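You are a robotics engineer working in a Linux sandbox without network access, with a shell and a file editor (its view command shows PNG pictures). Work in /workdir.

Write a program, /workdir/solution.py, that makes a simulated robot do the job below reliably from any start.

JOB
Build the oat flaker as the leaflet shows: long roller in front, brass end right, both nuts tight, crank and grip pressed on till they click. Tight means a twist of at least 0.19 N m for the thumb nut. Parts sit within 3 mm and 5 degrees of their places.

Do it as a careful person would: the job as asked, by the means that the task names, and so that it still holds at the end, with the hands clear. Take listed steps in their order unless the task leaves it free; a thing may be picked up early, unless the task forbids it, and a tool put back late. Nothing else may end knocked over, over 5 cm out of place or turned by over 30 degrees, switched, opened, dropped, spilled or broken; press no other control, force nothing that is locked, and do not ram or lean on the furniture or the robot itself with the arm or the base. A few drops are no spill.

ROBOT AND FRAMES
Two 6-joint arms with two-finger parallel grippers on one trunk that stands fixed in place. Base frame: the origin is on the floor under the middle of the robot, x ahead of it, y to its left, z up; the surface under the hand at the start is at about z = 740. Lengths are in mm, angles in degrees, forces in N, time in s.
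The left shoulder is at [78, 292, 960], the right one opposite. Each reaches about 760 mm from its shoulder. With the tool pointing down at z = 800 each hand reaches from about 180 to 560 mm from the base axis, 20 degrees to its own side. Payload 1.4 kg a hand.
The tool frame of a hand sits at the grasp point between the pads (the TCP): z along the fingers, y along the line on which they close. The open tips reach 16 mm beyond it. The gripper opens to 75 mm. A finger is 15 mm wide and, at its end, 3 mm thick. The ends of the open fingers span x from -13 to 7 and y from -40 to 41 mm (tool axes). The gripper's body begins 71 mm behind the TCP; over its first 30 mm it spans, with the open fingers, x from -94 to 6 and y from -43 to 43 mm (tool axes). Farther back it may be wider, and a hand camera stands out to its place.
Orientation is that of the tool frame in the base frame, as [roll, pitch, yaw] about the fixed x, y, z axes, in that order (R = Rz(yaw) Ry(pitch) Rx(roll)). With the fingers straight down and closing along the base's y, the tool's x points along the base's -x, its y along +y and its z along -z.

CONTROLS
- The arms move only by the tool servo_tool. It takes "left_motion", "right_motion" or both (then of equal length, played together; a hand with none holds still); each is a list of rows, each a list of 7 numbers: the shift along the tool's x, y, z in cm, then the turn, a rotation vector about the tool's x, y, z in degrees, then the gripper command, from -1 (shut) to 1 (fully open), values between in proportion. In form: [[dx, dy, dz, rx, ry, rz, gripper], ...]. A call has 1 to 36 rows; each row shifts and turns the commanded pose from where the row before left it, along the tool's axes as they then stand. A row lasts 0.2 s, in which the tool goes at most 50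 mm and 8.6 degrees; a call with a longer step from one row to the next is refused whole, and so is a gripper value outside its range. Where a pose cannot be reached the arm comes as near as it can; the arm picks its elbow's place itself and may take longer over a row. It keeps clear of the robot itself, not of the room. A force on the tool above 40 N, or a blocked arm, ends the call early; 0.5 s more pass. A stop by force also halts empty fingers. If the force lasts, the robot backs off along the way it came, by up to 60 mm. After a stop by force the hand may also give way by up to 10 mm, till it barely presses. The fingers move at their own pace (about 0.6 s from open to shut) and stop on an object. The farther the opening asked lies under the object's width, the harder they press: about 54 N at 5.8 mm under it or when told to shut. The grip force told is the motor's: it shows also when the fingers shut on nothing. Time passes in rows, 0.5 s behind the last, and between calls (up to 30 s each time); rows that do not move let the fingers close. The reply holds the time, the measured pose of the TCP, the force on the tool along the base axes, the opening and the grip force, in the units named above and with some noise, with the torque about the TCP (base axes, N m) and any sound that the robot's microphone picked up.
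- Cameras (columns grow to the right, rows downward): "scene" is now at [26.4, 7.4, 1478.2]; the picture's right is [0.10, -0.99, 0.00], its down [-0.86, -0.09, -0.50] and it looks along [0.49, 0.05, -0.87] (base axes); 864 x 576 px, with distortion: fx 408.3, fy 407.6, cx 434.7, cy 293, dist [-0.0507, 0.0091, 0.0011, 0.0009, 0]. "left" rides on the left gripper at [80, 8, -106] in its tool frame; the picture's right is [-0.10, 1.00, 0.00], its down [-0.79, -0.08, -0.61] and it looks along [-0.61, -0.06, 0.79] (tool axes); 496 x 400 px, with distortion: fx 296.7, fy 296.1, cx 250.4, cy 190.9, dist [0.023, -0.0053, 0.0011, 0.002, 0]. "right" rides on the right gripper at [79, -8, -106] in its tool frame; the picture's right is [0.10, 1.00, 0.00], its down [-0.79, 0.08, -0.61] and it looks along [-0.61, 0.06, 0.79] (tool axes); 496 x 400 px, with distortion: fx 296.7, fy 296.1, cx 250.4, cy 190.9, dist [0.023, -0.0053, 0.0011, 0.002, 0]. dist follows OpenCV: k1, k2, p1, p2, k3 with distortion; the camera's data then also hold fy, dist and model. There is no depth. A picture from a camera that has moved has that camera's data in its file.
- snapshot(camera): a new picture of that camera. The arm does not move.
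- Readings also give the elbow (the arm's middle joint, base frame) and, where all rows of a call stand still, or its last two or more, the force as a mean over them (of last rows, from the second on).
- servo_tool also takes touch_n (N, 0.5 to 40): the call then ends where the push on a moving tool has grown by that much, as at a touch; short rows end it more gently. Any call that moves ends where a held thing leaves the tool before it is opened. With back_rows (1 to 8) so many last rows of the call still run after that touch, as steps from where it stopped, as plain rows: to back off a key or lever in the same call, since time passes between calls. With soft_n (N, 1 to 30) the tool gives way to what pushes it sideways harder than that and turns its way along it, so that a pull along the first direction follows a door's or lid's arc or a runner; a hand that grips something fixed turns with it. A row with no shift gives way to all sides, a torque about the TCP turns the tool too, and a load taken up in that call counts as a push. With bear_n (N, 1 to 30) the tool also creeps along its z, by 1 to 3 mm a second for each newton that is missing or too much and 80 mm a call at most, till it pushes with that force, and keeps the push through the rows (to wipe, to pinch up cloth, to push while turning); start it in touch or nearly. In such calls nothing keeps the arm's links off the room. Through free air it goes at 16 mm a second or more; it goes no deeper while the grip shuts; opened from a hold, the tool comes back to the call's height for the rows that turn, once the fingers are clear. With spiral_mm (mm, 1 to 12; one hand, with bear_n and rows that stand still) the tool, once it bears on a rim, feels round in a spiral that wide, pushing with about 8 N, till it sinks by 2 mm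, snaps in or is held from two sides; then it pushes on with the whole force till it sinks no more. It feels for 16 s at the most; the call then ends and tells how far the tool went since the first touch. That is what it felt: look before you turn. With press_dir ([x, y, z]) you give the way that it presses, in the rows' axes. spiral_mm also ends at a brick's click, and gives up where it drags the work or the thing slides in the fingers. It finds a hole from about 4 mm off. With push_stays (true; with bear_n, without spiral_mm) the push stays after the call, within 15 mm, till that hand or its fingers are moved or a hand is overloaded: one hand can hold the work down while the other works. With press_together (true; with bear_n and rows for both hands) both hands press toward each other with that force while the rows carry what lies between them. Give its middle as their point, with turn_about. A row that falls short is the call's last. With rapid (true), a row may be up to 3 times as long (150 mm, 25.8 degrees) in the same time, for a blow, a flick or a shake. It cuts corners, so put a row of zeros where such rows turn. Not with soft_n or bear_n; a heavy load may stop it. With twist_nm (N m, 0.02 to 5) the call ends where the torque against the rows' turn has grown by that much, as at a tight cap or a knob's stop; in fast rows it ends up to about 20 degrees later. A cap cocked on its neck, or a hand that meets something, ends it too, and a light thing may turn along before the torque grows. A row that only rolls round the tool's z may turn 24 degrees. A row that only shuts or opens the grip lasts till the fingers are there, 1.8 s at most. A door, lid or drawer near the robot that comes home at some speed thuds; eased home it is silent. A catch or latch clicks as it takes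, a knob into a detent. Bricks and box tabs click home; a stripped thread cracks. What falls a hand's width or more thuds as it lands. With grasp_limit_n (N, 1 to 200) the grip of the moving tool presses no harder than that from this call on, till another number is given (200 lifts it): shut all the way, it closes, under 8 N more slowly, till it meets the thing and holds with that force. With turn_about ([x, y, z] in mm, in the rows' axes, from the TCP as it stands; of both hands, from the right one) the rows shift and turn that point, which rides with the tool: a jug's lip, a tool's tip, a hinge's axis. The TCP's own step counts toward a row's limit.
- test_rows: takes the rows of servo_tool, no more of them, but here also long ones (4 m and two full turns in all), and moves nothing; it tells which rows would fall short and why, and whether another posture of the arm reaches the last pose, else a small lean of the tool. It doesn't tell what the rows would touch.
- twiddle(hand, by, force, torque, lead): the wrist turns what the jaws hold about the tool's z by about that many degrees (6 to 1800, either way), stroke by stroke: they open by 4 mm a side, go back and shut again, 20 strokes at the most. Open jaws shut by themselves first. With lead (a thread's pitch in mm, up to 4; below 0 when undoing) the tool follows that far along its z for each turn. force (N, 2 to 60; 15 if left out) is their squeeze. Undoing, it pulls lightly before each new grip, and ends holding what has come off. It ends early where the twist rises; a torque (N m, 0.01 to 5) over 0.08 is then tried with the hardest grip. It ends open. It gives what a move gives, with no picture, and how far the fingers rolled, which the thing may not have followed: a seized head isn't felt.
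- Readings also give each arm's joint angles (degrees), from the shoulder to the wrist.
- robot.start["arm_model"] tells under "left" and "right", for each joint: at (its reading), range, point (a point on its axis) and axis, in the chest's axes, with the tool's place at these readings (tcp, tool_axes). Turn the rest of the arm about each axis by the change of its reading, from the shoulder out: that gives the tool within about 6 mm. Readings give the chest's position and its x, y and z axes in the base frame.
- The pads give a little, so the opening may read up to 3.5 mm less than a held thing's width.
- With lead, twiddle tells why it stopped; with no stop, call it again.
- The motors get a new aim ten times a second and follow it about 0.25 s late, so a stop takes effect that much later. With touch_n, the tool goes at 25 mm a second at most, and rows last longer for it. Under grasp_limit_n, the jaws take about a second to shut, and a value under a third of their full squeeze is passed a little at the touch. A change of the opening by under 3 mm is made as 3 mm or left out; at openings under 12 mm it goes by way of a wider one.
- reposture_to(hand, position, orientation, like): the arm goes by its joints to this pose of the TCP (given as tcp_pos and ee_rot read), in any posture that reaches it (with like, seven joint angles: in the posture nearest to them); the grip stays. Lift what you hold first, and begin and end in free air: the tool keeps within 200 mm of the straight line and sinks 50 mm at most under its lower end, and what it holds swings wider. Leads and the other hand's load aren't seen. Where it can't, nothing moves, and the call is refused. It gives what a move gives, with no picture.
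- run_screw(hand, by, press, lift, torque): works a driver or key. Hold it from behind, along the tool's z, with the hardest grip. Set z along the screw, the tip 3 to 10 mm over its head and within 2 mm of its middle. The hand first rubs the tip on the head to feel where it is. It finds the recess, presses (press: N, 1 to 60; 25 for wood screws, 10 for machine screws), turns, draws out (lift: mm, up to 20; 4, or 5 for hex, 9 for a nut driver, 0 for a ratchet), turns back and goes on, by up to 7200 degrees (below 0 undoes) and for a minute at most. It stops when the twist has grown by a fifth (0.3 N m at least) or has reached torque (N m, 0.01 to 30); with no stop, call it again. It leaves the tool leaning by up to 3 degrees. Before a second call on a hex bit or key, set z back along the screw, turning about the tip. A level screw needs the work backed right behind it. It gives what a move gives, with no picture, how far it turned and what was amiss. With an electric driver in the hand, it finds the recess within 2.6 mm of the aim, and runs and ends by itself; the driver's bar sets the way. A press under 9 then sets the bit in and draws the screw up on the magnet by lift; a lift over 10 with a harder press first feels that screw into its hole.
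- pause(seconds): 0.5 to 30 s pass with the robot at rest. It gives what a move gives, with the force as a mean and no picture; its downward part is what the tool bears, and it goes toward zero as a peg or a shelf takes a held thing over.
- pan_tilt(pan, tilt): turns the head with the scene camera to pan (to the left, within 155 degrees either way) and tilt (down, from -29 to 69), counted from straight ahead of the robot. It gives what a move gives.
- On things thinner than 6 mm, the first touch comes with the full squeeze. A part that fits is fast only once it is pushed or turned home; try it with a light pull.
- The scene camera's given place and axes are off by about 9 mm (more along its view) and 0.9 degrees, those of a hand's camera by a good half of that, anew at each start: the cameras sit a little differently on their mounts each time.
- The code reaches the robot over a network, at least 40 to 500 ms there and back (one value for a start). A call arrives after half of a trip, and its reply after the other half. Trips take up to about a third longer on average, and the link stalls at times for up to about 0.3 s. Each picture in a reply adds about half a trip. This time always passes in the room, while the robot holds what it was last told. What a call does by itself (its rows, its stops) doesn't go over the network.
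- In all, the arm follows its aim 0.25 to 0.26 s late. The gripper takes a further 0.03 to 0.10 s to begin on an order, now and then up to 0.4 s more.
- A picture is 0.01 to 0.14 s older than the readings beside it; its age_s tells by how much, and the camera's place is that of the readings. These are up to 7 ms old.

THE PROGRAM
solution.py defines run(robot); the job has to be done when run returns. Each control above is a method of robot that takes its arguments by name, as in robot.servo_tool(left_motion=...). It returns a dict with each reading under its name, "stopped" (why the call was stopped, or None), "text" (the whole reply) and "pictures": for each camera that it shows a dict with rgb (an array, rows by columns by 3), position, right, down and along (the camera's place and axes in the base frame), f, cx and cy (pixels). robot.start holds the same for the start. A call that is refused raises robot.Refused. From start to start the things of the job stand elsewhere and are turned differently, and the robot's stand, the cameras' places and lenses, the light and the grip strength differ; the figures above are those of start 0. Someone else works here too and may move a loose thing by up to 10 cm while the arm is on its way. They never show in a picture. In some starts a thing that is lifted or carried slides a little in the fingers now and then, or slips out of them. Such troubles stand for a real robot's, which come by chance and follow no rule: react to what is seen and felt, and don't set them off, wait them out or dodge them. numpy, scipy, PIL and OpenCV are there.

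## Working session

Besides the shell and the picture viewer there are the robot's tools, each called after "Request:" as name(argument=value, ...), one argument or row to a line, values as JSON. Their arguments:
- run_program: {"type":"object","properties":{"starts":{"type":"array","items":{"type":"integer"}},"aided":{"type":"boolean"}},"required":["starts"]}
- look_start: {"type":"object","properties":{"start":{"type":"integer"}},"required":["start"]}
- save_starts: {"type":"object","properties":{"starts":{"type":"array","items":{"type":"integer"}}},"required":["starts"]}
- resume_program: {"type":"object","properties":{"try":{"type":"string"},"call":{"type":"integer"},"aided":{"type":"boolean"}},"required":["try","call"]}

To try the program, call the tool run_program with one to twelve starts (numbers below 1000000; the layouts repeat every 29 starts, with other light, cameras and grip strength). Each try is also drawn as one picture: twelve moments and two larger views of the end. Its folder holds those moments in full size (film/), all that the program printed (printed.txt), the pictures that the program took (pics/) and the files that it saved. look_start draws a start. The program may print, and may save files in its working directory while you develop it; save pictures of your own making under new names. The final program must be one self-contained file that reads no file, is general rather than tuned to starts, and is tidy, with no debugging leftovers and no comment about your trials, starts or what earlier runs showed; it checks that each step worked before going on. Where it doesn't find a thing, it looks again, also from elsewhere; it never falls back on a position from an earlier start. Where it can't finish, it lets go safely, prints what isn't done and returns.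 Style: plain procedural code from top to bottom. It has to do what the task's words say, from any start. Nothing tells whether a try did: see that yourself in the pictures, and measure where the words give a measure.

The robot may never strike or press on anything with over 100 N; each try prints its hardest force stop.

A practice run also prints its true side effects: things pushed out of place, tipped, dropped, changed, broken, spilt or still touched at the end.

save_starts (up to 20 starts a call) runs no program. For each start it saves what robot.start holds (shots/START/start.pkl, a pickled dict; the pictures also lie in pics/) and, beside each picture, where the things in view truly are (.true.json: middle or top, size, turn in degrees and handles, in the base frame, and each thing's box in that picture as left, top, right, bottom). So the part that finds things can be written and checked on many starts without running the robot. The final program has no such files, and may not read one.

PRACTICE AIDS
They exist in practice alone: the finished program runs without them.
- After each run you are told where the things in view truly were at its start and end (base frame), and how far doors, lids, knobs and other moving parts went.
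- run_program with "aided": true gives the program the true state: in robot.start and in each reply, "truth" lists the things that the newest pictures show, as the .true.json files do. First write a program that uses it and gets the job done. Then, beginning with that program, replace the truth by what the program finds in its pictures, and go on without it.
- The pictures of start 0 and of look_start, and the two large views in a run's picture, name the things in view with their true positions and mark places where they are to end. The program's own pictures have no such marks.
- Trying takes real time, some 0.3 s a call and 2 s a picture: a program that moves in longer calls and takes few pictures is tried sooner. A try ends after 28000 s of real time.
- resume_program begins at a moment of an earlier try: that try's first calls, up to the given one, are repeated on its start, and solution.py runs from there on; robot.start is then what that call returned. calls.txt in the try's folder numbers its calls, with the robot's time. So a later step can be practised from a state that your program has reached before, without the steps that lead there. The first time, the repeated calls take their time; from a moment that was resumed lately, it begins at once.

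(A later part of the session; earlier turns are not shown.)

```bash
cd /workdir && cat src/e_vision.py src/f_find.py
```

```text
# ------------------------------------------------------------------ matching shapes to pictures

def camera_place(picture):
    u, _, v = np.linalg.svd(np.array([picture["right"], picture["down"], picture["along"]]).T)
    T = shift(*picture["position"])
    T[:3, :3] = u @ v
    return T


def pixels(view, Q):
    z = np.maximum(Q[..., 2], 1.0)
    x, y = Q[..., 0] / z, Q[..., 1] / z
    k1, k2, p1, p2 = view["dist"][:4]
    r = np.minimum(x * x + y * y, 2.5)
    gain = 1 + k1 * r + k2 * r * r
    return np.stack([view["f"] * (x * gain + 2 * p1 * x * y + p2 * (r + 2 * x * x)) + view["cx"],
                     view["fy"] * (y * gain + p1 * (r + 2 * y * y) + 2 * p2 * x * y) + view["cy"]], -1)


def hidden(shape, T, Q):
    """Which points Q, in the camera's frame, lie behind the shape at pose T."""
    out = np.zeros(len(Q), bool)
    middle = apply(T, shape["mid"])
    share = np.clip(Q @ middle / (Q * Q).sum(1), 0, 1)
    near = np.linalg.norm(Q * share[:, None] - middle, axis=1) < shape["radius"]
    if near.any():
        planes = shape["planes"]
        ahead = planes[:, :, :3] @ (T[:3, :3].T @ T[:3, 3]) - planes[:, :, 3] - 0.2
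        pace = planes[:, :, :3] @ (Q[near] @ T[:3, :3]).T
        share = ahead[:, :, None] / np.where(np.abs(pace) < 1e-9, 1e-9, pace)
        enters = np.where(pace <= -1e-9, share, 0).max(1)
        leaves = np.where(pace > -1e-9, share, 1).min(1)
        out[near] = (np.maximum(enters, 0) < np.minimum(leaves, 1)).any(0)
    return out


def in_sight(view, Q, chosen, covers):
    """Of the chosen points, those that are in the picture and not covered."""
    uv = pixels(view, Q)
    height, width = view["rgb"].shape[:2]
    chosen = np.flatnonzero(chosen & (Q[:, 2] > 20) & (uv > 2).all(1) & (uv < (width - 3, height - 3)).all(1))
    for shape, T in covers:
        if len(chosen):
            chosen = chosen[~hidden(shape, T, Q[chosen])]
    return chosen, uv[chosen]


def seen_edges(view, shape, T, covers):
    """The edge points of a shape that show: index, pixel, normal in the picture and length in pixels."""
    edge, R = shape["edge"], T[:3, :3]
    Q = apply(T, edge[:, :3])
    outline = (edge[:, 6:9] @ R.T * Q).sum(1) * (edge[:, 9:12] @ R.T * Q).sum(1) < 0
    index, uv = in_sight(view, Q, outline | (edge[:, 12] == 0), [(shape, T), *covers])
    along = (pixels(view, Q[index] + 0.1 * edge[index, 3:6] @ R.T) - uv) * 10
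    scale = np.linalg.norm(along, axis=1) + 1e-9
    return index, uv, along[:, ::-1] * (-1, 1) / scale[:, None], scale * edge[index, 13]


def seen_skin(view, shape, T, covers):
    """The face points of a shape that show: index, pixel and area in pixels."""
    Q = apply(T, shape["skin"])
    facing = -(shape["normals"] @ T[:3, :3].T * Q).sum(1)
    index, uv = in_sight(view, Q, facing > 0, [(shape, T), *covers])
    return index, uv, shape["patch"] * view["f"] ** 2 * facing[index] / Q[index, 2] ** 3


def edge_slope(view, T, P, normal):
    """How far edge points move along their normals in the picture when the shape is twisted."""
    Q = apply(T, P)
    pull = normal * (view["f"], view["fy"]) / Q[:, 2:]
    pull = np.c_[pull, -(pull * Q[:, :2]).sum(1) / Q[:, 2]] @ T[:3, :3]
    return np.c_[pull, np.cross(P, pull)]


def edge_peaks(view, uv, normal, reach):
    """Places and strengths of the steps in brightness or colour along each normal."""
    s = np.arange(-reach - 1, reach + 1.01, 0.5)
    line = 0
    for aside in (-1.2, 0, 1.2):
        at = (uv[:, None] + s[:, None] * normal[:, None] + aside * (normal[:, ::-1] * (1, -1))[:, None]).astype(np.float32)
        line = line + cv2.remap(view["tone"], at[..., 0], at[..., 1], cv2.INTER_LINEAR, borderMode=cv2.BORDER_REPLICATE) / 3
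    line = np.exp(line)
    step = np.linalg.norm(line[:, 2:] - line[:, :-2], axis=2)
    before, here, after = step[:, :-2], step[:, 1:-1], step[:, 2:]
    peak = (here > before) & (here >= after)
    contrast = (here / line[:, 2:-2].mean(2)) ** 2
    return (s[2:-2] + 0.25 * peak * (before - after) / np.minimum(before - 2 * here + after, -1e-6),
            peak * contrast / (contrast + 0.06 ** 2))


def fit_edges(view, shape, T, expected, doubt, covers, widths=(3, 2, 1)):
    """Draws a shape onto the edges of the picture, held near its expected pose by the covariance `doubt`."""
    hold = np.linalg.inv(doubt + np.diag(spread(0.1, 0.05) ** 2))
    for width in widths:
        index, uv, normal, length = seen_edges(view, shape, T, covers)
        if length.sum() < 25:
            return dict(pose=T, quality=0.0, length=0.0)
        place, strength = edge_peaks(view, uv, normal, int(2.5 * width + 1))
        P, share, rows = shape["edge"][index, :3], np.minimum(length / 6, 1), np.arange(len(index))
        for narrow in (width, 0.8 * width, 0.65 * width):
            miss = place - ((pixels(view, apply(T, P)) - uv) * normal).sum(1)[:, None]
            match = strength * np.exp(-0.5 * (miss / narrow) ** 2)
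            miss, match = miss[rows, match.argmax(1)], match.max(1)
            slope = edge_slope(view, T, P, normal)
            weight = match * share / max(narrow, 0.7) ** 2
            info, pull = slope.T @ (slope * weight[:, None]), slope.T @ (weight * miss)
            step = np.linalg.solve(info + hold, pull - hold @ untwist(inv(expected) @ T))
            T = T @ twist(step)
    off = untwist(inv(expected) @ T)
    return dict(pose=T, quality=match @ share / share.sum(), length=length.sum(), info=info,
                pull=pull - info @ step + info @ off, strain=off @ hold @ off)


def edge_map(view, blur):
    """Edge strength for each of 12 directions of the normal, flattened."""
    if ("edges", blur) not in view:
        gx, gy = (cv2.Sobel(view["tone"], cv2.CV_32F, k, 1 - k, scale=1 / 8) for k in (1, 0))
        xx, yy, xy = (gx * gx).sum(2), (gy * gy).sum(2), (gx * gy).sum(2)
        layers = []
        for a in np.arange(12) * np.pi / 12:
            power = np.maximum(np.cos(a) ** 2 * xx + np.sin(a) ** 2 * yy + np.sin(2 * a) * xy, 0)
            layer = np.sqrt(power) / (np.sqrt(power) + 0.08) * (power / (xx + yy + 1e-9)) ** 4
            layer = cv2.dilate(layer.astype(np.float32), np.ones((2 * int(blur) - 1,) * 2, np.uint8))
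            layers.append(cv2.GaussianBlur(layer, (0, 0), 0.8 * blur))
        view["edges", blur] = np.array(layers)
    return view["edges", blur]


def thinned(weights, most):
    return np.searchsorted(np.cumsum(weights), (np.arange(most) + 0.5) / most * weights.sum())


def direction(normal):
    return np.round(np.arctan2(normal[:, 1], normal[:, 0]) * 12 / np.pi).astype(int) % 12


def look_up(maps, layer, uv):
    at = np.round(uv).astype(int)
    return maps[layer, np.clip(at[..., 1], 0, maps.shape[1] - 1), np.clip(at[..., 0], 0, maps.shape[2] - 1)]


def guesses(view, shape, T, doubt, covers):
    """The poses within the doubt about T whose edges match the picture best."""
    index, uv, normal, length = seen_edges(view, shape, T, covers)
    if length.sum() < 25:
        return []
    few = thinned(length, 120)
    P, normal = shape["edge"][index[few], :3], normal[few]
    root = np.linalg.cholesky(doubt + np.diag(spread(0.01, 0.01) ** 2))
    _, sizes, ways = np.linalg.svd(edge_slope(view, T, P, normal) @ root / np.sqrt(len(P)), full_matrices=False)
    if sizes[0] < 0.8:
        return [T]
    pitch = 1.5
    while np.prod(2 * np.floor(3.2 * sizes / pitch) + 1) > 30000:
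        pitch *= 1.15
    grid = np.array(list(itertools.product(*[np.arange(-int(3.2 * s / pitch), int(3.2 * s / pitch) + 1) * pitch / s for s in sizes])))
    grid = grid[(grid ** 2).sum(1) < 14]
    steps = grid @ ways @ root.T
    turned = np.cross(steps[:, None, 3:], P)
    Q = apply(T, P + steps[:, None, :3] + turned + np.cross(steps[:, None, 3:], turned) / 2)
    score = look_up(edge_map(view, 1 if pitch < 2.5 else 2 if pitch < 5 else 3), direction(normal), pixels(view, Q)).mean(1)
    score -= 0.002 * (grid ** 2).sum(1)
    found = []
    while len(found) < 4 and score.max() > 0:
        best = score.argmax()
        found.append(T @ twist(steps[best]))
        score[np.linalg.norm((grid - grid[best]) * sizes, axis=1) < 2 * pitch] = 0
    return found


def match_shape(view, shape, T, doubt, covers):
    fits = [fit_edges(view, shape, start, T, doubt, covers) for start in guesses(view, shape, T, doubt, covers)]
    return max(fits, key=lambda fit: fit["quality"] - 0.003 * fit.get("strain", 0), default=dict(quality=0.0, length=0.0))


def take_fit(fit, slope):
    """Feeds a fit into the filter; `slope` belongs to the pose that the fit was held to."""
    sizes, ways = np.linalg.eigh(fit["info"])
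    root = (ways * np.sqrt(np.maximum(sizes, 1e-9))).T
    noise = 2 * np.eye(6) + root @ np.diag(spread(0.15, 0.1) ** 2) @ root.T
    learn(root @ slope, np.linalg.solve(root.T, fit["pull"]), noise)


FINGER_OUTLINE = np.array([[4.43, 24.97, -60.0], [8.61, 23.29, -55.11], [7.74, 6.65, -12.86], [6.55, 2.5, 15.94],
                           [5.79, -0.03, 15.97], [-4.84, -0.03, 15.98], [-18.23, -0.11, 0.09],
                           [-36.24, 1.11, -19.99], [-54.53, 2.05, -41.99]])


def finger_edges(width):
    rows = []
    for side in (-1, 1):
        line = FINGER_OUTLINE * (1, side, 1) + (0, side * width / 2, 0)
        for a, b, n in zip(line, line[1:], (3, 14, 10, 2, 4, 5, 6, 6)):
            rows += [[*(a + (b - a) * (k + 0.5) / n), *(b - a) / np.linalg.norm(b - a), *[0] * 7, 3] for k in range(n)]
    return dict(edge=np.array(rows), mid=np.zeros(3), radius=0)


def find_mount(view, hand, width):
    """The place of a hand's camera, from the outline of the fingers in its picture."""
    fit = match_shape(view, finger_edges(width), inv(MOUNT[hand]), np.diag(spread((4, 4, 6), 0.3) ** 2), [])
    return inv(fit["pose"]) if fit["quality"] > 0.45 else None


FINGER_SHADES = {side: hull_of([solid([(x, side * y, z) for z, back, front, thick in cut for x in (back, front) for y in (-0.6, thick)])
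                                for cut in (((17, -5.5, 7.3, 3.5), (-13, -31, 8.7, 7.7)),
                                            ((-13, -31, 8.7, 7.7), (-55, -68, 9.5, 24.5), (-66, -94, 9.5, 26)))]) for side in (1, -1)}
RAIL_SHADE = hull_of([box((-20, 9.5), (-38, 27), (-80, -62))])
PALM_SHADE = hull_of([box((-94, -2), 48, (-110, -70))])


def own_shades(hand, width):
    """What a hand hides from its own camera, in the tool's frame."""
    rail = shift(y=width / 2) if hand == "left" else shift(y=11 - width / 2)
    return [(FINGER_SHADES[1], shift(y=width / 2)), (FINGER_SHADES[-1], shift(y=-width / 2)), (RAIL_SHADE, rail), (PALM_SHADE, EYE)]


def new_view(picture):
    return dict(picture, tone=cv2.GaussianBlur(np.log(picture["rgb"].astype(np.float32) + 30), (0, 0), 0.6))


# ------------------------------------------------------------------ finding things

def colour_table():
    """How well each quantised colour suits each material."""
    grid = np.stack(np.meshgrid(*[np.arange(64)] * 3, indexing="ij"), -1).reshape(-1, 3) * TONE_STEP + TONE_LOW
    grid, table = (grid * (1, 1, 0.25)).astype(np.float32), []
    for tolerance, *line in PALETTE.values():
        line, away = np.array(line, np.float32) * (1, 1, 0.25), np.inf
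        for a, b in zip(line, line[1:]):
            share = np.clip((grid - a) @ (b - a) / ((b - a) @ (b - a)), 0, 1)
            away = np.minimum(away, np.linalg.norm(grid - a - share[:, None] * (b - a), axis=1))
        table.append(1 / (1 + (away / tolerance / 1.3) ** 6))
    return np.array(table, np.float32).reshape(-1, 64, 64, 64)


TONE_LOW, TONE_STEP = np.array([-0.6, -1.3, -3.0]), np.array([0.028, 0.027, 0.056])
SUITS = colour_table()
TABLE_CELLS = np.array([(x, y, TABLE) for x in range(270, 680, 12) for y in range(-480, 600, 12)], float)


def camera_of(view):
    return where(view["rides"]) @ view["mount"]


def covers_for(view, skip=None):
    """All that may hide a thing in a picture, in the camera's frame."""
    back = inv(camera_of(view))
    known = [(PARTS[thing["kind"]], back @ where(name)) for name, thing in things.items()
             if name != skip and thing["kind"] and thing["found"]]
    return [(shape, T) for shape, T in view["shades"] + known if apply(T, shape["mid"])[2] > -shape["radius"]]


def covered(view, skip=None):
    """The mask of the pixels that show something known, with the picture's border."""
    mask = np.ones(view["rgb"].shape[:2], np.uint8)
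    mask[1:-1, 1:-1] = 0
    for shape, T in covers_for(view, skip):
        for s in shape["solids"]:
            Q = apply(T, s["points"])
            if Q[:, 2].min() > 5:
                cv2.fillConvexPoly(mask, cv2.convexHull(np.round(pixels(view, Q)).astype(np.int32)), 1)
    return mask[None] > 0


def colour_maps(view):
    """How well each pixel suits each material, judged against the bare table."""
    if "colours" not in view:
        tone = np.log(cv2.GaussianBlur(view["rgb"].astype(np.float32), (0, 0), 0.6) + 10)
        Q = apply(inv(camera_of(view)), TABLE_CELLS)
        uv = in_sight(view, Q, True, [])[1]
        uv = np.round(uv[~look_up(covered(view), 0, uv)]).astype(int)
        if len(uv) > 25 or view["rides"] not in belief["white"]:
            bare = tone[uv[:, 1], uv[:, 0]] if len(uv) else tone.reshape(-1, 3)
            belief["white"][view["rides"]] = np.median(bare[bare[:, 2] >= np.percentile(bare[:, 2], 30)], axis=0)
        tone -= belief["white"][view["rides"]]
        tone = np.stack([tone[..., 0] - tone[..., 1], tone[..., 2] - tone[..., 1], tone[..., 1]], -1)
        a, b, c = np.moveaxis(np.clip((tone - TONE_LOW) / TONE_STEP + 0.5, 0, 63).astype(int), -1, 0)
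        view["colours"] = SUITS[:, a, b, c]
    return view["colours"]


def sight(shape, eye):
    """A few edge and face points of a shape that show from about this place."""
    eye = eye - shape["mid"]
    far = np.linalg.norm(eye)
    key = (*np.round(eye / far * 5), np.round(np.log2(far)))
    if key not in shape["sights"]:
        T, edge = shift(*-eye - shape["mid"]), shape["edge"]
        Q = apply(T, edge[:, :3])
        shows = ((edge[:, 6:9] * Q).sum(1) * (edge[:, 9:12] * Q).sum(1) < 0) | (edge[:, 12] == 0)
        shows[shows] = ~hidden(shape, T, Q[shows])
        edges = thinned(shows * edge[:, 13] * np.linalg.norm(np.cross(edge[:, 3:6], Q), axis=1), 60)
        Q = apply(T, shape["skin"][::3])
        faces = 3 * thinned(np.maximum(-(shape["normals"][::3] * Q).sum(1), 0) * ~hidden(shape, T, Q), 24)
        shape["sights"][key] = edge[edges, :3], edge[edges, 3:6], shape["skin"][faces], shape["paint"][faces]
    return shape["sights"][key]


def sweep(view, shape, rest, middle, reach, mask):
    """Scores a shape lying in this way all over a part of the table. Returns the best poses with their scores."""
    back, eye = inv(camera_of(view)), camera_of(view)[:3, 3]
    far = max(np.linalg.norm(eye - middle), 150)
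    pitch = max(min(shape["radius"] / 14, 9.0), 1.5 * far / view["f"])
    edges, colours = edge_map(view, int(np.clip(round(pitch * view["f"] / far / 2.2), 1, 5))), colour_maps(view)
    steps = np.arange(-reach, reach, pitch)
    cells = np.stack(np.meshgrid(steps + middle[0], steps + middle[1], [middle[2]]), -1).reshape(-1, 3)
    cells = cells[(cells[:, 0] > 200) & (cells[:, 0] < 860) & (np.linalg.norm(cells - middle, axis=1) < reach)]
    Q = apply(back, cells + apply(rest, shape["centre"]))
    index, uv = in_sight(view, Q, True, [])
    size = int(0.7 * shape["radius"] * view["f"] / far) + 1
    paints, counts = np.unique(shape["paint"], return_counts=True)
    likely = cv2.blur(np.tensordot(counts / counts.sum(), colours[paints], 1) * ~mask[0], (size, size))
    busy = cv2.blur((edge_map(view, 1).max(0) > 0.4) * ~mask[0] * 1.0, (2 * size, 2 * size))
    cells = cells[index[(look_up(likely[None], 0, uv) > 0.12) & (look_up(busy[None], 0, uv) > min(0.12, 2.0 / size))]]
    upright_axis = [k for k in range(3) if abs(rest[2, k]) > 0.99]
    full = 1 if shape["spin"] in upright_axis else 180 if len(shape["twins"]) > 1 and 2 in upright_axis else 360
    yaws = np.arange(*shape.get("yaws", (0, full)), np.clip(np.degrees(1.3 * pitch / shape["radius"]), 3, 15))
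    tiles, member = np.unique(np.round(cells / (far / 4)), axis=0, return_inverse=True)
    rows = []
    for tile in range(len(tiles)):
        spots = cells[member.ravel() == tile]
        centre, Q = spots.mean(0), apply(back, spots).astype(np.float32)[:, None]
        for yaw in yaws:
            T = turn(2, yaw) @ rest
            P, along, skin, paint = sight(shape, apply(inv(T), eye - centre))
            uv = pixels(view, Q + (apply(T, skin) @ back[:3, :3].T).astype(np.float32))
            blind = look_up(mask, 0, uv)
            colour = np.where(blind, 0.4, look_up(colours, paint, uv)).mean(1)
            good = np.flatnonzero((colour > 0.45) & (blind.mean(1) < 0.75))
            if len(good):
                ends = pixels(view, apply(back @ shift(*centre) @ T, np.stack([P, P + along])))
                uv = pixels(view, Q[good] + (apply(T, P) @ back[:3, :3].T).astype(np.float32))
                edge = look_up(edges, direction((ends[1] - ends[0])[:, ::-1] * (-1, 1)), uv)
                score = np.where(look_up(mask, 0, uv), 0.15, edge).mean(1) * colour[good]
                rows += [(score[k], *spots[good[k]], yaw) for k in np.argsort(-score)[:6]]
    rows, best = np.array(rows).reshape(-1, 5), []
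    while len(rows) and len(best) < 6:
        top = rows[rows[:, 0].argmax()]
        best.append((top[0], shift(*top[1:4]) @ turn(2, top[4]) @ rest))
        rows = rows[(np.linalg.norm(rows[:, 1:4] - top[1:4], axis=1) > 2.5 * pitch) | (np.abs(wrap(rows[:, 4] - top[4])) > 25)]
    return best


def judged(view, name, covers, start=None):
    """Fits a thing near where it is believed to be, and rates the fit by edges and colours."""
    shape = PARTS[things[name]["kind"]]
    T, slope = relative(name, view["rides"])
    T, doubt = inv(view["mount"]) @ T, slope @ belief["cov"] @ slope.T
    if start is None:
        fit = match_shape(view, shape, T, doubt, covers)
    else:
        fit = fit_edges(view, shape, inv(camera_of(view)) @ start, T, doubt, covers, (4, 2.5, 1.5, 1))
    fit.update(slope=slope, merit=0.0)
    if fit["quality"] > 0:
        index, uv, area = seen_skin(view, shape, fit["pose"], covers)
        suits = look_up(colour_maps(view), shape["paint"][index], uv)
        fit["colour"] = (suits @ area + 8) / (area.sum() + 10)
        fit["merit"] = fit["quality"] * min(1.0, 0.15 + fit["colour"] / 0.8) - 0.003 * fit["strain"]
    return fit


def nearest_alike(shape, T, to):
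    """Of the poses in which a shape looks as at T, the nearest to another."""
    poses = T @ shape["alike"]
    T = poses[np.einsum("nij,ij->n", poses[:, :3, :3], to[:3, :3]).argmax()]
    if shape["spin"] is None:
        return T
    return T @ turn(shape["spin"], np.degrees(untwist(inv(T) @ to)[3 + shape["spin"]]))


def lay(name, T, mm=4.0, degrees=6.0):
    """Believes a thing to lie on the table at about this pose."""
    put(name, None, T, spread((mm, mm, 0.3), (0.4, 0.4, degrees)), upright(T, PARTS[things[name]["kind"]]["centre"]))


def whole_length(view, shape, T):
    """How many pixels of edge a shape would show in a picture without bounds or covers."""
    boundless = dict(view, rgb=np.empty((3000, 3000, 0)), cx=1500, cy=1500)
    return seen_edges(boundless, shape, T, [])[3].sum() + 1e-9


def search(view, name, middle=(450, 50), reach=620, least=0.47):
    """Looks for a thing on the table round a place. Where it is not seen, the belief stays as it was."""
    thing, shape = things[name], PARTS[things[name]["kind"]]
    before, cov = dict(thing), belief["cov"].copy()
    mask, covers = covered(view, name), covers_for(view, name)
    rests = shape["rests"][:None if thing["fell"] else shape["usual"]]
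    poses = [found for rest in rests for found in sweep(view, shape, rest, np.array([*middle[:2], TABLE]), reach, mask)]
    fits = []
    for _, T in sorted(poses, key=lambda found: -found[0])[:10]:
        lay(name, T)
        fit = judged(view, name, covers, T)
        if fit["merit"] > 0:
            clash = any(clearance(shape, fit["pose"], other, U, 0) < -5 for other, U in covers[len(view["shades"]):])
            fit["rank"] = -1 if clash else fit["merit"] - 0.25 * max(0.9 - fit["length"] / whole_length(view, shape, fit["pose"]), 0)
            fits.append((fit, T))
    fit, T = max(fits, key=lambda pair: pair[0]["rank"], default=(dict(rank=-1), None))
    thing.update(before)
    belief["cov"] = cov
    if fit["rank"] < least:
        return None
    if thing["found"] and thing["parent"] is None:
        same = judged(view, name, covers, nearest_alike(shape, camera_of(view) @ fit["pose"], where(name)))
        if same["quality"] > fit["quality"] - 0.04 and same["strain"] < 22:
            take_fit(same, same["slope"])
            return fit
    lay(name, T)
    take_fit(fit, fit["slope"])
    thing["found"] = True
    return fit


def confirm(view, names, least=0.45):
    """Fits the named things that show well enough, the plainest first. Returns the merit of each."""
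    back = inv(camera_of(view))
    sizes = {name: seen_edges(view, PARTS[things[name]["kind"]], back @ where(name), covers_for(view, name))[3].sum()
             for name in names if things[name]["found"]}
    merits = {}
    for name in sorted(sizes, key=sizes.get, reverse=True):
        if sizes[name] > 70:
            fit = judged(view, name, covers_for(view, name))
            merits[name] = fit["merit"]
            if fit["merit"] > least:
                take_fit(fit, fit["slope"])
    return merits
```

```bash
cd /workdir && cat src/g_move.py src/h_plan.py
```

```text
# ------------------------------------------------------------------ moving

class Mishap(Exception):
    """A step did not go as meant and has to be tried again."""


PLATFORM = hull_of([box((-100, 185), 520, (700, 858))], 15.0)
PARKED = {hand: shift(220, 520 * SIDE[hand], 1010) @ turn(2, 40 * SIDE[hand]) @ DOWN for hand in HANDS}
OTHER = dict(left="right", right="left")
LOW_POINTS = {hand: np.vstack([PALM["points"][:8] + (0, 0, 4), apply(MOUNT[hand], LENS["points"]) + (5, 0, 0)]) for hand in HANDS}
dice = np.random.default_rng(0)


def reading_in(reply, hand):
    roll, pitch, yaw = reply[hand + "_ee_rot"]
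    return shift(*reply[hand + "_tcp_pos"]) @ turn(2, yaw) @ turn(1, pitch) @ turn(0, roll)


def note_reply(reply):
    for hand, arm in arms.items():
        note_reading(hand, reading_in(reply, hand))
        arm.update(width=reply[hand + "_grip_width"], force=np.array(reply[hand + "_ft_force"]))


def slack(hand, T):
    """How many degrees the tightest joint has to spare with the tool truly at T; below zero T is out of reach."""
    error, foot = arms[hand]["error"], shoulder(hand)
    q = joints_for(hand, foot @ inv(twist(error[15:21])) @ inv(foot) @ T) - np.degrees(error[:6])
    return np.minimum(q - JOINT_LOW, JOINT_HIGH - q).min(-1)


def bounded(items):
    """Shapes with their poses, berths and bounding boxes."""
    points = [apply(T, shape["points"]) for shape, T, _ in items]
    return dict(items=items, low=np.array([P.min(0) for P in points]), high=np.array([P.max(0) for P in points]))


def load_of(hand, T):
    name = arms[hand]["holds"]
    return [(PARTS[things[name]["kind"]], T @ things[name]["local"], 0.0)] if name else []


def surroundings(hand, skip=(), idle=None):
    """All that a hand must keep clear of; `idle` is where the other hand will be."""
    other = OTHER[hand]
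    T = where(other) if idle is None else idle
    items = [(PARTS[thing["kind"]], where(name), 12.0 if thing["kind"] == "leaflet" else 0.0) for name, thing in things.items()
             if thing["kind"] and thing["found"] and name not in skip and thing["parent"] != hand]
    return bounded(items + [(PLATFORM, EYE, 0.0)] + [(shape, U, berth + 12) for shape, U, berth in robot_shapes(other, T, 75)])


def room(shapes, world, most, floor=TABLE):
    """The least distance from the shapes to the world and the table, as far as it is under `most`."""
    for shape, T, berth in shapes:
        P = apply(T, shape["points"])
        low, high = P.min(0), P.max(0)
        most = min(most, low[2] - floor - berth)
        for k in np.flatnonzero(((world["low"] < high + most + berth + 22) & (world["high"] > low - most - berth - 22)).all(1)):
            other, U, more = world["items"][k]
            if (world["low"][k] < high + most + berth + more).all() and (world["high"][k] > low - most - berth - more).all():
                most = min(most, clearance(other, U, shape, T, most + berth + more) - berth - more)
        if most < -1:
            break
    return most


def play(robot, paths, **options):
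    """Sends each hand through its list of aims, one a row, with the opening that is set for it."""
    count = max(len(path) for path in paths.values())
    for first in range(0, count, 36):
        rows = {}
        for hand, path in paths.items():
            arm, rows[hand + "_motion"] = arms[hand], []
            for k in range(first, min(first + 36, count)):
                aim = path[min(k, len(path) - 1)]
                step = untwist(inv(arm["aim"]) @ aim)
                rows[hand + "_motion"].append([*map(float, step[:3] / 10), *map(float, np.degrees(step[3:])), float(arm["opening"] / 37.5 - 1)])
                arm["aim"] = arm["aim"] @ twist(step)
        reply = robot.servo_tool(**rows, **options)
        note_reply(reply)
        lost = [hand for hand, arm in arms.items() if arm["holds"] and arm["width"] < 0.3 * arm["span"] - 0.5]
        if lost or reply["stopped"] or "out of reach" in reply["text"]:
            for hand in paths:
                arms[hand]["aim"] = arms[hand]["reading"]
            for hand in lost:
                note_drop(hand)
            raise Mishap(reply["stopped"] or ("a part slipped out" if lost else "a pose was out of reach"))
    return reply


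def note_drop(hand):
    name, arms[hand]["holds"] = arms[hand]["holds"], None
    lay(name, where(name))
    things[name].update(found=False, fell=True)


def line(A, B, step, degrees=7.0):
    """Poses along the straight way from A to B, with shorter steps toward the end."""
    distance, angle = gap(A, B)
    n = int(max(distance / step, angle / degrees) * 1.3) + 1
    return [blend(A, B, 1 - (1 - (k + 1) / n) ** 1.3) for k in range(n)]


def aim_for(hand, goal):
    """The aim that brings the tool to its goal if the arm trails as it does now."""
    arm = arms[hand]
    return reading_for(hand, goal) @ inv(arm["reading"]) @ arm["aim"]


def glide(robot, hand, goal, step=15.0):
    play(robot, {hand: line(arms[hand]["aim"], aim_for(hand, goal), step)})


def settle(robot, hand, goal, mm=1.0, degrees=0.6, tries=4):
    for _ in range(tries):
        distance, angle = gap(where(hand), goal)
        if distance < mm and angle < degrees:
            return
        glide(robot, hand, goal)


def set_opening(robot, hand, opening):
    arms[hand]["opening"] = min(opening, 75.0)
    play(robot, {hand: [arms[hand]["aim"]] * 3})


def route(hand, goal, width):
    """Joint angles to pass through on a free way to the goal."""
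    world, start = surroundings(hand), where(hand)

    def shapes(T):
        return load_of(hand, T) + robot_shapes(hand, T, width)

    ends = [(T, room(shapes(T), world, 18.0)) for T in (start, goal)]

    def free(a, b):
        n = int(np.abs(b - a) @ (0.4, 0.4, 0.3, 0.2, 0.2, 0.15) / 1.2) + 1
        for k in sorted(range(1, n + 1), key=lambda k: -(k & -k)):
            T = chain(hand, a + (b - a) * k / n)[-1]
            need = min(18.0, *[least - 1.5 + 0.15 * np.dot(gap(T, end), (1, 1.5)) for end, least in ends])
            if room(shapes(T), world, need) < need:
                return False
        return True

    def raised(q, by, nod):
        return np.clip(q + (0, -by, 0, by * nod, 0, 0), JOINT_LOW, JOINT_HIGH)

    a, b = joints_for(hand, start), joints_for(hand, goal)
    if free(a, b):
        return [a, b]
    trees = [[[a]], [[b]]]
    lifts = [(by, nod) for by in (10, 20, 32) for nod in (1, 0)]
    for n in range(400):
        own, far = trees[n % 2], trees[1 - n % 2]
        if n < 2 * len(lifts):
            path = own[0]
            q = raised(path[-1], *lifts[n // 2])
        else:
            path = own[dice.integers(len(own))]
            q = raised(path[-1] + dice.normal(size=6) * (12, 8, 14, 16, 16, 25) * dice.uniform(0.2, 1.5), dice.uniform(0, 15), dice.uniform())
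        if free(path[-1], q):
            own.append(path + [q])
            for other in sorted(far, key=lambda other: np.abs(other[-1] - q).sum() - 30 * (len(other) > 1))[:2]:
                if free(q, other[-1]):
                    whole = own[-1] + other[::-1]
                    return whole[::-1] if n % 2 else whole
    raise Mishap("no free way for the %s hand" % hand)


def travel(robot, hand, goal, opening=None):
    """Moves a hand round all that is in its way, and sets its opening meanwhile."""
    arm = arms[hand]
    width = arm["span"] if arm["holds"] else max(arm["width"], opening or 0)
    corners = route(hand, goal, width)
    if opening is not None:
        arm["opening"] = min(opening, 75.0)
    if gap(arm["aim"], arm["reading"])[0] > 5:
        arm["aim"] = arm["reading"]
    corners = [joints_for(hand, arm["aim"])] + [joints_for(hand, reading_for(hand, chain(hand, q)[-1])) for q in corners[1:]]
    path, fastest = [arm["aim"]], 30.0 if arm["holds"] else 45.0
    for a, b in zip(corners, corners[1:]):
        poses = [chain(hand, q)[-1] for q in np.linspace(a, b, 2 + int(np.abs(b - a).max() / 0.6))]
        for T, after in zip(poses[1:], poses[2:]):
            distance, angle = gap(path[-1], after)
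            if distance > min(fastest, 10 + 0.6 * min(gap(T, end)[0] for end in (poses[0], poses[-1]))) or angle > 8:
                path.append(T)
        path.append(poses[-1])
    play(robot, {hand: path[1:] + path[-1:]})


def park(robot, hand, opening=None):
    if gap(where(hand), PARKED[hand])[0] > 30:
        travel(robot, hand, PARKED[hand], opening)


# ------------------------------------------------------------------ choosing how to hold a part

PAD_POINTS = (((-5, 0), 0.0), ((-1.5, 7), 0.2), ((0.5, 13), 0.7), ((4.3, 13.4), 1.1), ((-3.3, 13.4), 1.1))
STANDOFF = 45.0


def grasps_of(shape):
    """All ways to pinch a part: the tool's pose in the part's frame, the width, and how poor a hold it is."""
    if "grasps" not in shape:
        rows = []
        for centre, axis, width, fault in shape["pinches"]:
            across = np.cross(axis, X if abs(axis[0]) < 0.7 else Y)
            across = -Z if abs(axis[2]) < 0.01 else across
            lever = shape["centre"] - centre
            poor = fault + 0.008 * np.linalg.norm(lever) + 0.012 * abs(np.cross(lever, Z) @ axis)
            for side in BOTH:
                for angle in range(0, 360, 15):
                    for (x, z), shallow in PAD_POINTS:
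                        rows.append((frame(centre, side * axis, across) @ turn(1, angle) @ shift(-x, 0, -z), width, poor + shallow, fault))
        shape["grasps"] = dict(zip(("pose", "width", "cost", "fault"), map(np.array, zip(*rows))), fits={})
    return shape["grasps"]


def openings_for(width):
    return [min(75.0, max(width + more, 13.0)) for more in (16, 10, 6)]


def self_fit(shape, g):
    """The openings with which the hand is clear of the part itself in this grasp."""
    grasps = grasps_of(shape)
    if g not in grasps["fits"]:
        world, T = bounded([(shape, EYE, 0.0)]), grasps["pose"][g]
        body = [(PALM, T, 3.0), (LENS, T @ MOUNT["left"], 12.0)]
        good = room(body, world, 1.0, -1e6) >= 1 and room(finger_shapes(T, grasps["width"][g] + 3), world, 0.5, -1e6) >= 0.5
        grasps["fits"][g] = [width for width in openings_for(grasps["width"][g])
                             if good and room(finger_shapes(T, width), world, 1.2, -1e6) >= 1.2]
    return grasps["fits"][g]


def pose_cost(hand, T, width, ways=()):
    """How awkward tool poses are for a hand, with these shifts of them; infinite if out of reach or in the table."""
    spare = slack(hand, T)
    for way in ways:
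        spare = np.minimum(spare, slack(hand, shift(*way) @ T) + 1)
    tips = T[..., 2, 3] + 16 * T[..., 2, 2] + np.minimum(-5 * T[..., 2, 0], 6.3 * T[..., 2, 0]) - np.abs(T[..., 2, 1]) * (width / 2 + 6)
    body = T[..., 2, 3] + (T[..., 2, :3] @ LOW_POINTS[hand].T).min(-1)
    cost = 3.0 / (1 + np.maximum(spare, 0) / 4) + 0.5 * (1 + T[..., 2, 2]) + 0.05 * np.maximum(TABLE + 25 - body, 0)
    return np.where((spare > 0.5) & (tips > TABLE + 0.8) & (body > TABLE + 3) & (T[..., 2, 2] < 0.1), cost, np.inf)


def access(hand, T, openings, world):
    """An opening and a straight way out from the tool pose T, past all things, or None."""
    up = Z - T[2, 1] * T[:3, 1]
    for opening in openings:
        if room(robot_shapes(hand, T, opening), world, 0.7) < 0.7:
            continue
        for way in (-T[:3, 2], up - T[:3, 2], up):
            way = way * STANDOFF / (np.linalg.norm(way) + 1e-9)
            if slack(hand, shift(*way) @ T) > 0 and all(
                    room(robot_shapes(hand, shift(*way * share) @ T, opening), world, need) >= need
                    for share, need in ((1.0, 5.0), (0.2, 0.7), (0.45, 0.7), (0.7, 1.5))):
                return opening, way
    return None


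def stance(name, pose, out=25 * Z, fine=False, axial=False, avoid=()):
    """The costs of all grasps on a part at a pose that it leaves or reaches along `out`, by hand, like pose and grasp."""
    shape = PARTS[things[name]["kind"]]
    grasps = grasps_of(shape)
    T = (pose @ shape["alike"])[:, None] @ grasps["pose"]
    cost = np.array([pose_cost(hand, T, grasps["width"], (out,)) for hand in HANDS])
    if fine:
        cost[:, :, grasps["fault"] >= ROUGH] = np.inf
    if axial:
        cost[:, :, (grasps["pose"][:, 2, 2] > -0.999) | (np.abs(grasps["pose"][:, :2, 3]).max(1) > 2)] = np.inf
    for hand in avoid:
        cost[HANDS.index(hand)] = np.inf
    worlds = [surroundings(hand, (name,), None if arms[OTHER[hand]]["busy"] else PARKED[OTHER[hand]]) for hand in HANDS]
    return dict(shape=shape, pose=pose, out=out, tools=T, cost=cost, worlds=worlds, known={})


def checked_hold(at, h, g):
    """The cheapest way for a hand to take a grasp without touching anything else, or None."""
    if (h, g) not in at["known"]:
        at["known"][h, g] = None
        shape, hand, openings = at["shape"], HANDS[h], self_fit(at["shape"], g)
        for v in np.argsort(at["cost"][h, :, g])[:8] if openings else ():
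            if not np.isfinite(at["cost"][h, v, g]):
                break
            T, width = at["tools"][v, g], grasps_of(shape)["width"][g]
            found = access(hand, T, openings, bounded(at["worlds"][h]["items"] + [(shape, at["pose"], 0.0)]))
            shares = np.linspace(0, 1, 2 + int(np.linalg.norm(at["out"]) / 25))[1:]
            if found and all(room(robot_shapes(hand, shift(*at["out"] * share) @ T, width), at["worlds"][h], 0.7) >= 0.7 for share in shares):
                cost = at["cost"][h, v, g] + 0.06 * (width + 16 - found[0])
                at["known"][h, g] = dict(hand=hand, g=g, v=v, opening=found[0], way=found[1], cost=cost, pose=at["pose"] @ shape["alike"][v])
                break
    return at["known"][h, g]


def ranked(cost, most):
    order = np.argsort(cost, axis=None)[:most]
    return [np.unravel_index(k, cost.shape) for k in order[np.isfinite(cost.ravel()[order])]]


def common_grasp(start, end):
    """The best grasp that is good both where a part is and where it goes."""
    own = grasps_of(start["shape"])["cost"]
    cost = start["cost"].min(1) + end["cost"].min(1) + own
    best, least = None, np.inf
    for h, g in ranked(cost, 900):
        if cost[h, g] >= least - 0.1:
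            break
        holds = checked_hold(end, h, g) and (checked_hold(start, h, g), checked_hold(end, h, g))
        if holds and holds[0] and holds[0]["cost"] + holds[1]["cost"] + own[g] < least:
            best, least = holds, holds[0]["cost"] + holds[1]["cost"] + own[g]
    return best


def varied_holds(at, most=40):
    """Good holds on a part, one for each direction from which a hand can come."""
    grasps, found = grasps_of(at["shape"]), {}
    for h, g in ranked(at["cost"].min(1) + grasps["cost"], 1200):
        key = (h, *np.round(grasps["pose"][g, :3, 1:3].ravel(), 2))
        if key not in found and len(found) < most and checked_hold(at, h, g):
            found[key] = checked_hold(at, h, g)
    return list(found.values())


def hold_costs(shape, poses, holds):
    """For each pose of a part, the cost of the best of these holds there."""
    grasps, best = grasps_of(shape), np.full(len(poses), np.inf)
    for hold in holds:
        T = poses[:, None] @ (shape["alike"] @ grasps["pose"][hold["g"]])
        cost = pose_cost(hold["hand"], T, grasps["width"][hold["g"]], (25 * Z,)).min(1)
        best = np.minimum(best, cost + hold["cost"] + grasps["cost"][hold["g"]])
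    return best


def only(at, holds):
    """A stance limited to the grasps of these holds."""
    cost = np.full_like(at["cost"], np.inf)
    for hold in holds:
        h = HANDS.index(hold["hand"])
        cost[h, :, hold["g"]] = at["cost"][h, :, hold["g"]] + hold["cost"]
    return cost


def spare_poses(name):
    """Poses in which a part could be put down, clear of all else and of the building site."""
    shape = PARTS[things[name]["kind"]]
    site, world = belief["site"], surroundings("left", (name,), PARKED["right"])
    if name == "base":
        return np.array([site @ turn(2, yaw) for yaw in range(0, 360, 15)]), np.zeros(24)
    spots = np.array([(x, y, TABLE) for x in range(280, 580, 25) for y in range(-480, 500, 25)], float)
    spots = spots[(spots[:, :2] @ belief["bench"][:, :2].T + belief["bench"][:, 2]).max(1) < 0]
    low, high = world["low"][:-9], world["high"][:-9]
    apart = np.linalg.norm(spots[:, None, :2] - np.clip(spots[:, None, :2], low[:, :2], high[:, :2]), axis=2).min(1)
    x, y, _ = apply(inv(site), spots).T
    apart = np.minimum(apart, np.maximum(np.maximum(-125 - x, x - 170), -110 - y))
    apart -= np.linalg.norm(shape["points"][:, :2] - shape["centre"][:2], axis=1).max()
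    best = np.argsort(-np.minimum(apart, 50) + 0.03 * np.abs(spots[:, 0] - 400))
    kept = []
    for k in best[apart[best] > -0.4 * shape["radius"]]:
        if len(kept) < 45 and all(np.linalg.norm(spots[k] - spots[j]) > 40 for j in kept):
            kept.append(k)
    rests = shape["rests"][1:] if shape["spin"] == 0 and things[name]["kind"] != "grip" else shape["rests"]
    rows = [(shift(*spots[k]) @ turn(2, yaw) @ rest, 0.03 * max(45 - apart[k], 0) + 0.7 * (r >= shape["usual"]))
            for r, rest in enumerate(rests) for k in kept for yaw in range(0, 360 // len(shape["twins"]), 30)]
    return tuple(map(np.array, zip(*rows)))


def stopover(name, start, finals):
    """A grasp and a spare pose from which the part is nearer to being held in one of the final holds."""
    shape = start["shape"]
    firsts = varied_holds(start)
    poses, crowding = spare_poses(name)
    putting = hold_costs(shape, poses, firsts) + crowding + 0.002 * np.linalg.norm(poses[:, :3, 3] - start["pose"][:3, 3], axis=1)
    for _ in range(3):
        taking = hold_costs(shape, poses, finals) if finals else np.zeros(len(poses))
        for k, in ranked(putting + taking, 40):
            there = stance(name, poses[k])
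            if room([(shape, poses[k], 0.0)], there["worlds"][0], 14.0, -1e6) >= 14:
                holds = common_grasp(start, dict(there, cost=only(there, firsts)))
                if holds and (not finals or varied_holds(dict(there, cost=only(there, finals)), 1)):
                    return holds
        sides = {}
        for k, in ranked(taking + crowding, len(poses)):
            sides.setdefault(tuple(np.round(poses[k, 2, :3], 1)), []).append(k)
        finals = [hold for ks in sides.values() for k in ks[:60:20] for hold in varied_holds(stance(name, poses[k]), 25)]
    return None
```

```bash
cd /workdir && cat dev/base.py dev/t1.py dev/t2.py dev/lay.py dev/mont.py dev/crop.py; cat dev/e5.py
```

```text
import pickle,sys,time,glob,json,os
for f in sorted(glob.glob('/workdir/src/[a-y]_*.py')): exec(compile(open(f).read(),f,'exec'))
from scipy.spatial.transform import Rotation
np.set_printoptions(precision=2,suppress=True,linewidth=200)
def pose(r,h):
    T=shift(*r[h+'_tcp_pos']); T[:3,:3]=Rotation.from_euler('xyz',r[h+'_ee_rot'],degrees=True).as_matrix(); return T
src=open('/workdir/dev/off.py').read(); exec(src[src.index('def draw'):src.index('def setup')])
exec(open('/workdir/dev/base.py').read())
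ORDER=['base','deck','box','lid','hopper','leaflet','long','short','rack','cheek','cheek','crank','keeper','keeper','grip','nut','nut']+['bearing']*4
ims=[]
for run in sys.argv[1:]:
    log=pickle.load(open('/workdir/runs/%s/log.pkl'%run,'rb'))[0]; p=[l for l in log if l['h']=='scene'][0]['pic']
    things.clear(); belief['cov']=np.zeros((0,0)); add_thing('scene',None); put('scene',None,camera_place(p),spread((6,6,9),.7))
    v=new_view(p); v.update(rides='scene',mount=EYE,shades=[]); out=[]; t0=time.time()
    for i,k in enumerate(ORDER):
        n=k+str(i); add_thing(n,k); t=time.time(); f=search(v,n,least=.2)
        out.append('%s %s %.1fs'%(k[:4],'-' if f is None else '%.2f/%.2f/%.2f'%(f['quality'],f['colour'],f['rank']),time.time()-t))
    print(run,'%.0fs'%(time.time()-t0),' | '.join(out))
    ims.append(draw(v,[(PARTS[t['kind']],inv(camera_of(v))@where(n)) for n,t in things.items() if t['found']],2,pad=None)[100:900,260:1500])
sheet(ims,1 if len(ims)<3 else 2,1240 if len(ims)<3 else 900)
exec(open('/workdir/dev/base.py').read())
ORDER=['base','deck','box','lid','leaflet','hopper','long','short','rack','cheek','cheek','crank','keeper','keeper','grip','nut','nut']+['bearing']*4
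ims=[]; al=[]
for run in sys.argv[1:]:
    L=pickle.load(open('/workdir/runs/%s/log.pkl'%run,'rb')); log=L[0]; p=[l for l in log if l['h']=='scene'][0]['pic']
    st=pickle.load(open('/workdir/shots/%s/start.pkl'%run.split('start')[1],'rb'))
    things.clear(); arms.clear(); belief.update(cov=np.zeros((0,0)),white={})
    for h in HANDS:
        arms[h]=dict(error=ARM_USUAL.copy(),block=new_block(ARM_SPREAD),reading=pose(st,h)); note_reading(h,pose(st,h))
        arms[h]['given']=inv(pose(st,h))@camera_place(st['pictures'][h])
        ms=[find_mount(new_view(l['pic']),h,l['r'][h+'_grip_width']) for l in [l for l in log if l['h']==h and l['r'][h+'_grip_width']>74][:5]]
        D=np.array([untwist(inv(MOUNT[h])@m) for m in ms if m is not None]); arms[h]['mount']=MOUNT[h]@twist(np.median(D,0))
    add_thing('scene',None); put('scene',None,camera_place(p),spread((6,6,9),.7))
    v=new_view(p); v.update(rides='scene',mount=EYE,shades=[]); out=[]; t0=time.time()
    for i,k in enumerate(ORDER):
        n=k+str(i); add_thing(n,k); t=time.time(); f=search(v,n,least=.2)
        out.append('%s %s%s'%(k[:4],'-' if f is None else '%.2f'%(f['rank']),' %.1fs'%(time.time()-t) if time.time()-t>1 else ''))
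    print(run,'%.0fs'%(time.time()-t0),' | '.join(out))
    ims.append(draw(v,[(PARTS[t['kind']],inv(camera_of(v))@where(n)) for n,t in things.items() if t['found']],2,pad=None)[100:900,260:1500])
    first={n:where(n).copy() for n in things}; out=[]; t0=time.time()
    for i,l in enumerate(log):
        h=l['h']
        if h=='scene': continue
        note_reading(h,camera_place(l['pic'])@inv(arms[h]['given'])); v=new_view(l['pic']); w=l['r'][h+'_grip_width']
        v.update(rides=h,mount=arms[h]['mount'],shades=[(s,inv(arms[h]['mount'])@U) for s,U in own_shades(h,w)])
        size={}
        for n,t in things.items():
            T=inv(camera_of(v))@where(n)
            if t['found'] and t['kind']!='leaflet' and np.linalg.norm(T[:3,3])<400: size[n]=seen_edges(v,PARTS[t['kind']],T,covers_for(v,n))[3].sum()
        for n in sorted(size,key=lambda n:-size[n]):
            if size[n]<120: continue
            f=judged(v,n,covers_for(v,n))
            if f['merit']>.45: take_fit(f,f['slope'])
            out.append(dict(run=run,i=i,n=n,k=things[n]['kind'],q=f['quality'],c=f.get('colour',0),m=f['merit'],L=f['length'],strain=f.get('strain',0)))
        for o in out:
            if o['i']==i: o.update(T=inv(camera_of(v))@where(o['n']),h=h,w=w,mount=arms[h]['mount'],cov=[(t['kind'],inv(camera_of(v))@where(m)) for m,t in things.items() if m!=o['n'] and t['found'] and t['kind']!='leaflet'])
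    al+=out
    print('  hand %.0fs'%(time.time()-t0),' '.join('%s q%.2f c%.2f %d/%d'%(k[:4],*[np.median([o[x] for o in out if o['k']==k]) for x in 'qc'],sum(o['k']==k and o['m']>.45 for o in out),sum(o['k']==k for o in out)) for k in PARTS if any(o['k']==k for o in out)),'strain',np.percentile([o['strain'] for o in out if o['m']>.45],[50,90]))
    print('  moved',' '.join('%s %.0f/%.0f'%(n[:4],*gap(first[n],where(n))) for n in things))
    if run[:3]=='008': print('  vs truth',' '.join('%s %.1f'%(x['name'].split()[-1][:4],min(np.linalg.norm(apply(where(n),PARTS[t['kind']]['mid'])[:2]-x['centre'][:2]) for n,t in things.items() if t['kind'])) for x in L[1]))
sheet(ims,1 if len(ims)<3 else 2,1240 if len(ims)<3 else 800); pickle.dump(al,open('/tmp/al_%s.pkl'%sys.argv[1][:3],'wb'))
import json,glob,numpy as np
def layout(s):
    K={}
    for f in glob.glob('/workdir/shots/%d/pics/*.true.json'%s):
        d=json.load(open(f)); d=d if isinstance(d,list) else d.get('things',d)
        for x in d: K.setdefault((x['name'],round(x['centre'][0]/5),round(x['centre'][1]/5)),x)
    return list(K.values())
if __name__=='__main__':
  for s in range(29):
    L=layout(s); out=[]
    for x in L:
        c=x['centre']; sd=1 if c[1]>0 else -1; v=np.array([c[0]-60,c[1]-300*sd]); d=np.hypot(*v)
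        rel=(x['yaw']-np.degrees(np.arctan2(v[1],v[0]))+90)%180-90
        if x['name']=='flaker base': b='base(%d,%d,%d)'%(c[0],c[1],x['yaw'])
        elif d>545: out.append('%s %d/%d'%(x['name'].split()[-1][:4],d,rel))
    print(s,len(L),b,' | '.join(sorted(out)))
import sys,cv2,numpy as np
# usage: mont.py cols scale rot files...
cols=int(sys.argv[1]); sc=float(sys.argv[2]); rot=int(sys.argv[3]); ims=[]
for f in sys.argv[4:]:
    im=cv2.imread(f)
    if rot and im.shape[1]==496: im=im[::-1,::-1].copy()
    im=cv2.resize(im,None,fx=sc,fy=sc,interpolation=cv2.INTER_CUBIC if sc>1 else cv2.INTER_AREA)
    cv2.putText(im,f.split('/')[-1][:-4],(3,14),0,.45,(255,0,255),1); ims.append(im)
H=max(i.shape[0] for i in ims); W=max(i.shape[1] for i in ims)
rows=(len(ims)+cols-1)//cols; M=np.zeros((rows*H,cols*W,3),np.uint8)
for k,i in enumerate(ims): M[k//cols*H:k//cols*H+i.shape[0],k%cols*W:k%cols*W+i.shape[1]]=i
cv2.imwrite('/tmp/m.png',M)
import sys,cv2,numpy as np
# crop.py cols out file:cx:cy:half ... (coords in 180-rotated picture for hand cams)
cols=int(sys.argv[1]); out=int(sys.argv[2]); ims=[]
for a in sys.argv[3:]:
    f,cx,cy,h=a.split(':'); cx,cy,h=int(cx),int(cy),int(h)
    im=cv2.imread(f)
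    if im.shape[1]==496: im=im[::-1,::-1]
    im=cv2.copyMakeBorder(np.ascontiguousarray(im),200,200,200,200,cv2.BORDER_CONSTANT)[cy-h+200:cy+h+200,cx-h+200:cx+h+200]
    im=np.clip(255*(im/255.)**.7,0,255).astype(np.uint8)
    ims.append(cv2.resize(im,(out,out),interpolation=cv2.INTER_CUBIC))
while len(ims)%cols: ims.append(ims[0]*0)
cv2.imwrite('/tmp/m.png',np.vstack([np.hstack(ims[i:i+cols]) for i in range(0,len(ims),cols)]))
import pickle
from scipy.spatial.transform import Rotation
def pose(r,h):
    T=shift(*r[h+'_tcp_pos']); T[:3,:3]=Rotation.from_euler('xyz',r[h+'_ee_rot'],degrees=True).as_matrix(); return T
def run(robot):
    r=robot.start; log=[]; cmd={h:pose(r,h) for h in HANDS}
    def go(goals,tag,step=40,still=0,g=1,**kw):
        nonlocal r
        n=max(int(max(gap(cmd[h],B)[0]/step,gap(cmd[h],B)[1]/8))+1 for h,B in goals.items()); rows={}
        for h,B in goals.items():
            A=cmd[h]; rows[h+'_motion']=[]
            for k in range(n):
                C=blend(A,B,1/(n-k)); t=untwist(inv(A)@C); rows[h+'_motion'].append([*map(float,t[:3]/10),*map(float,np.degrees(t[3:])),g]); A=C
            rows[h+'_motion']+=[[0]*6+[g]]*still; cmd[h]=A
        r=robot.servo_tool(**rows,**kw); note(tag)
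    def note(tag): log.append(dict(tag=tag,cmd=dict(cmd),r={k:v for k,v in r.items() if k not in('pictures','truth')}))
    rng=np.random.default_rng(1)
    for tilt,z in ((0,930),(35,950)):
        home={h:shift(370,150*SIDE[h],z)@turn(1,-tilt)@DOWN for h in HANDS}
        go(home,'home',still=2)
        for i in range(45):
            s=rng.choice([.5,1,2,5,10])
            go({h:blend(cmd[h],home[h],.1)@twist(rng.normal(size=6)*spread(s*.6,s*.1)) for h in HANDS},'rand',still=int(rng.choice([0,0,3])))
            if i%9==8:
                r=robot.pause(seconds=2.0); note('pause')
    T=shift(300,-420,900)@DOWN
    go({'left':shift(220,520,1010)@turn(2,40)@DOWN,'right':T},'away',g=-1)
    x,y=(275,-400)
    go({'right':shift(x,y,790)@DOWN},'down',g=-1)
    for z in list(range(780,735,-3))+list(range(741,785,4)):
        go({'right':shift(x,y,z)@DOWN},'press',g=-1,still=2)
        if r['stopped']: print(r['text']); break
    go({'right':shift(z=20)@cmd['right']},'up',g=-1,still=2)
    go({'right':shift(z=-60)@cmd['right']},'touch',g=-1,step=5,touch_n=4); print(r['text'])
    for i in range(3): go({'right':shift(z=7)@cmd['right']},'up',g=-1,still=2)
    go({'right':cmd['right']},'bear',g=-1,still=15,bear_n=5); print(r['text'])
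    for i in range(3): go({'right':shift(z=7)@cmd['right']},'up',g=-1,still=2)
    pickle.dump(log,open('log.pkl','wb'))
```

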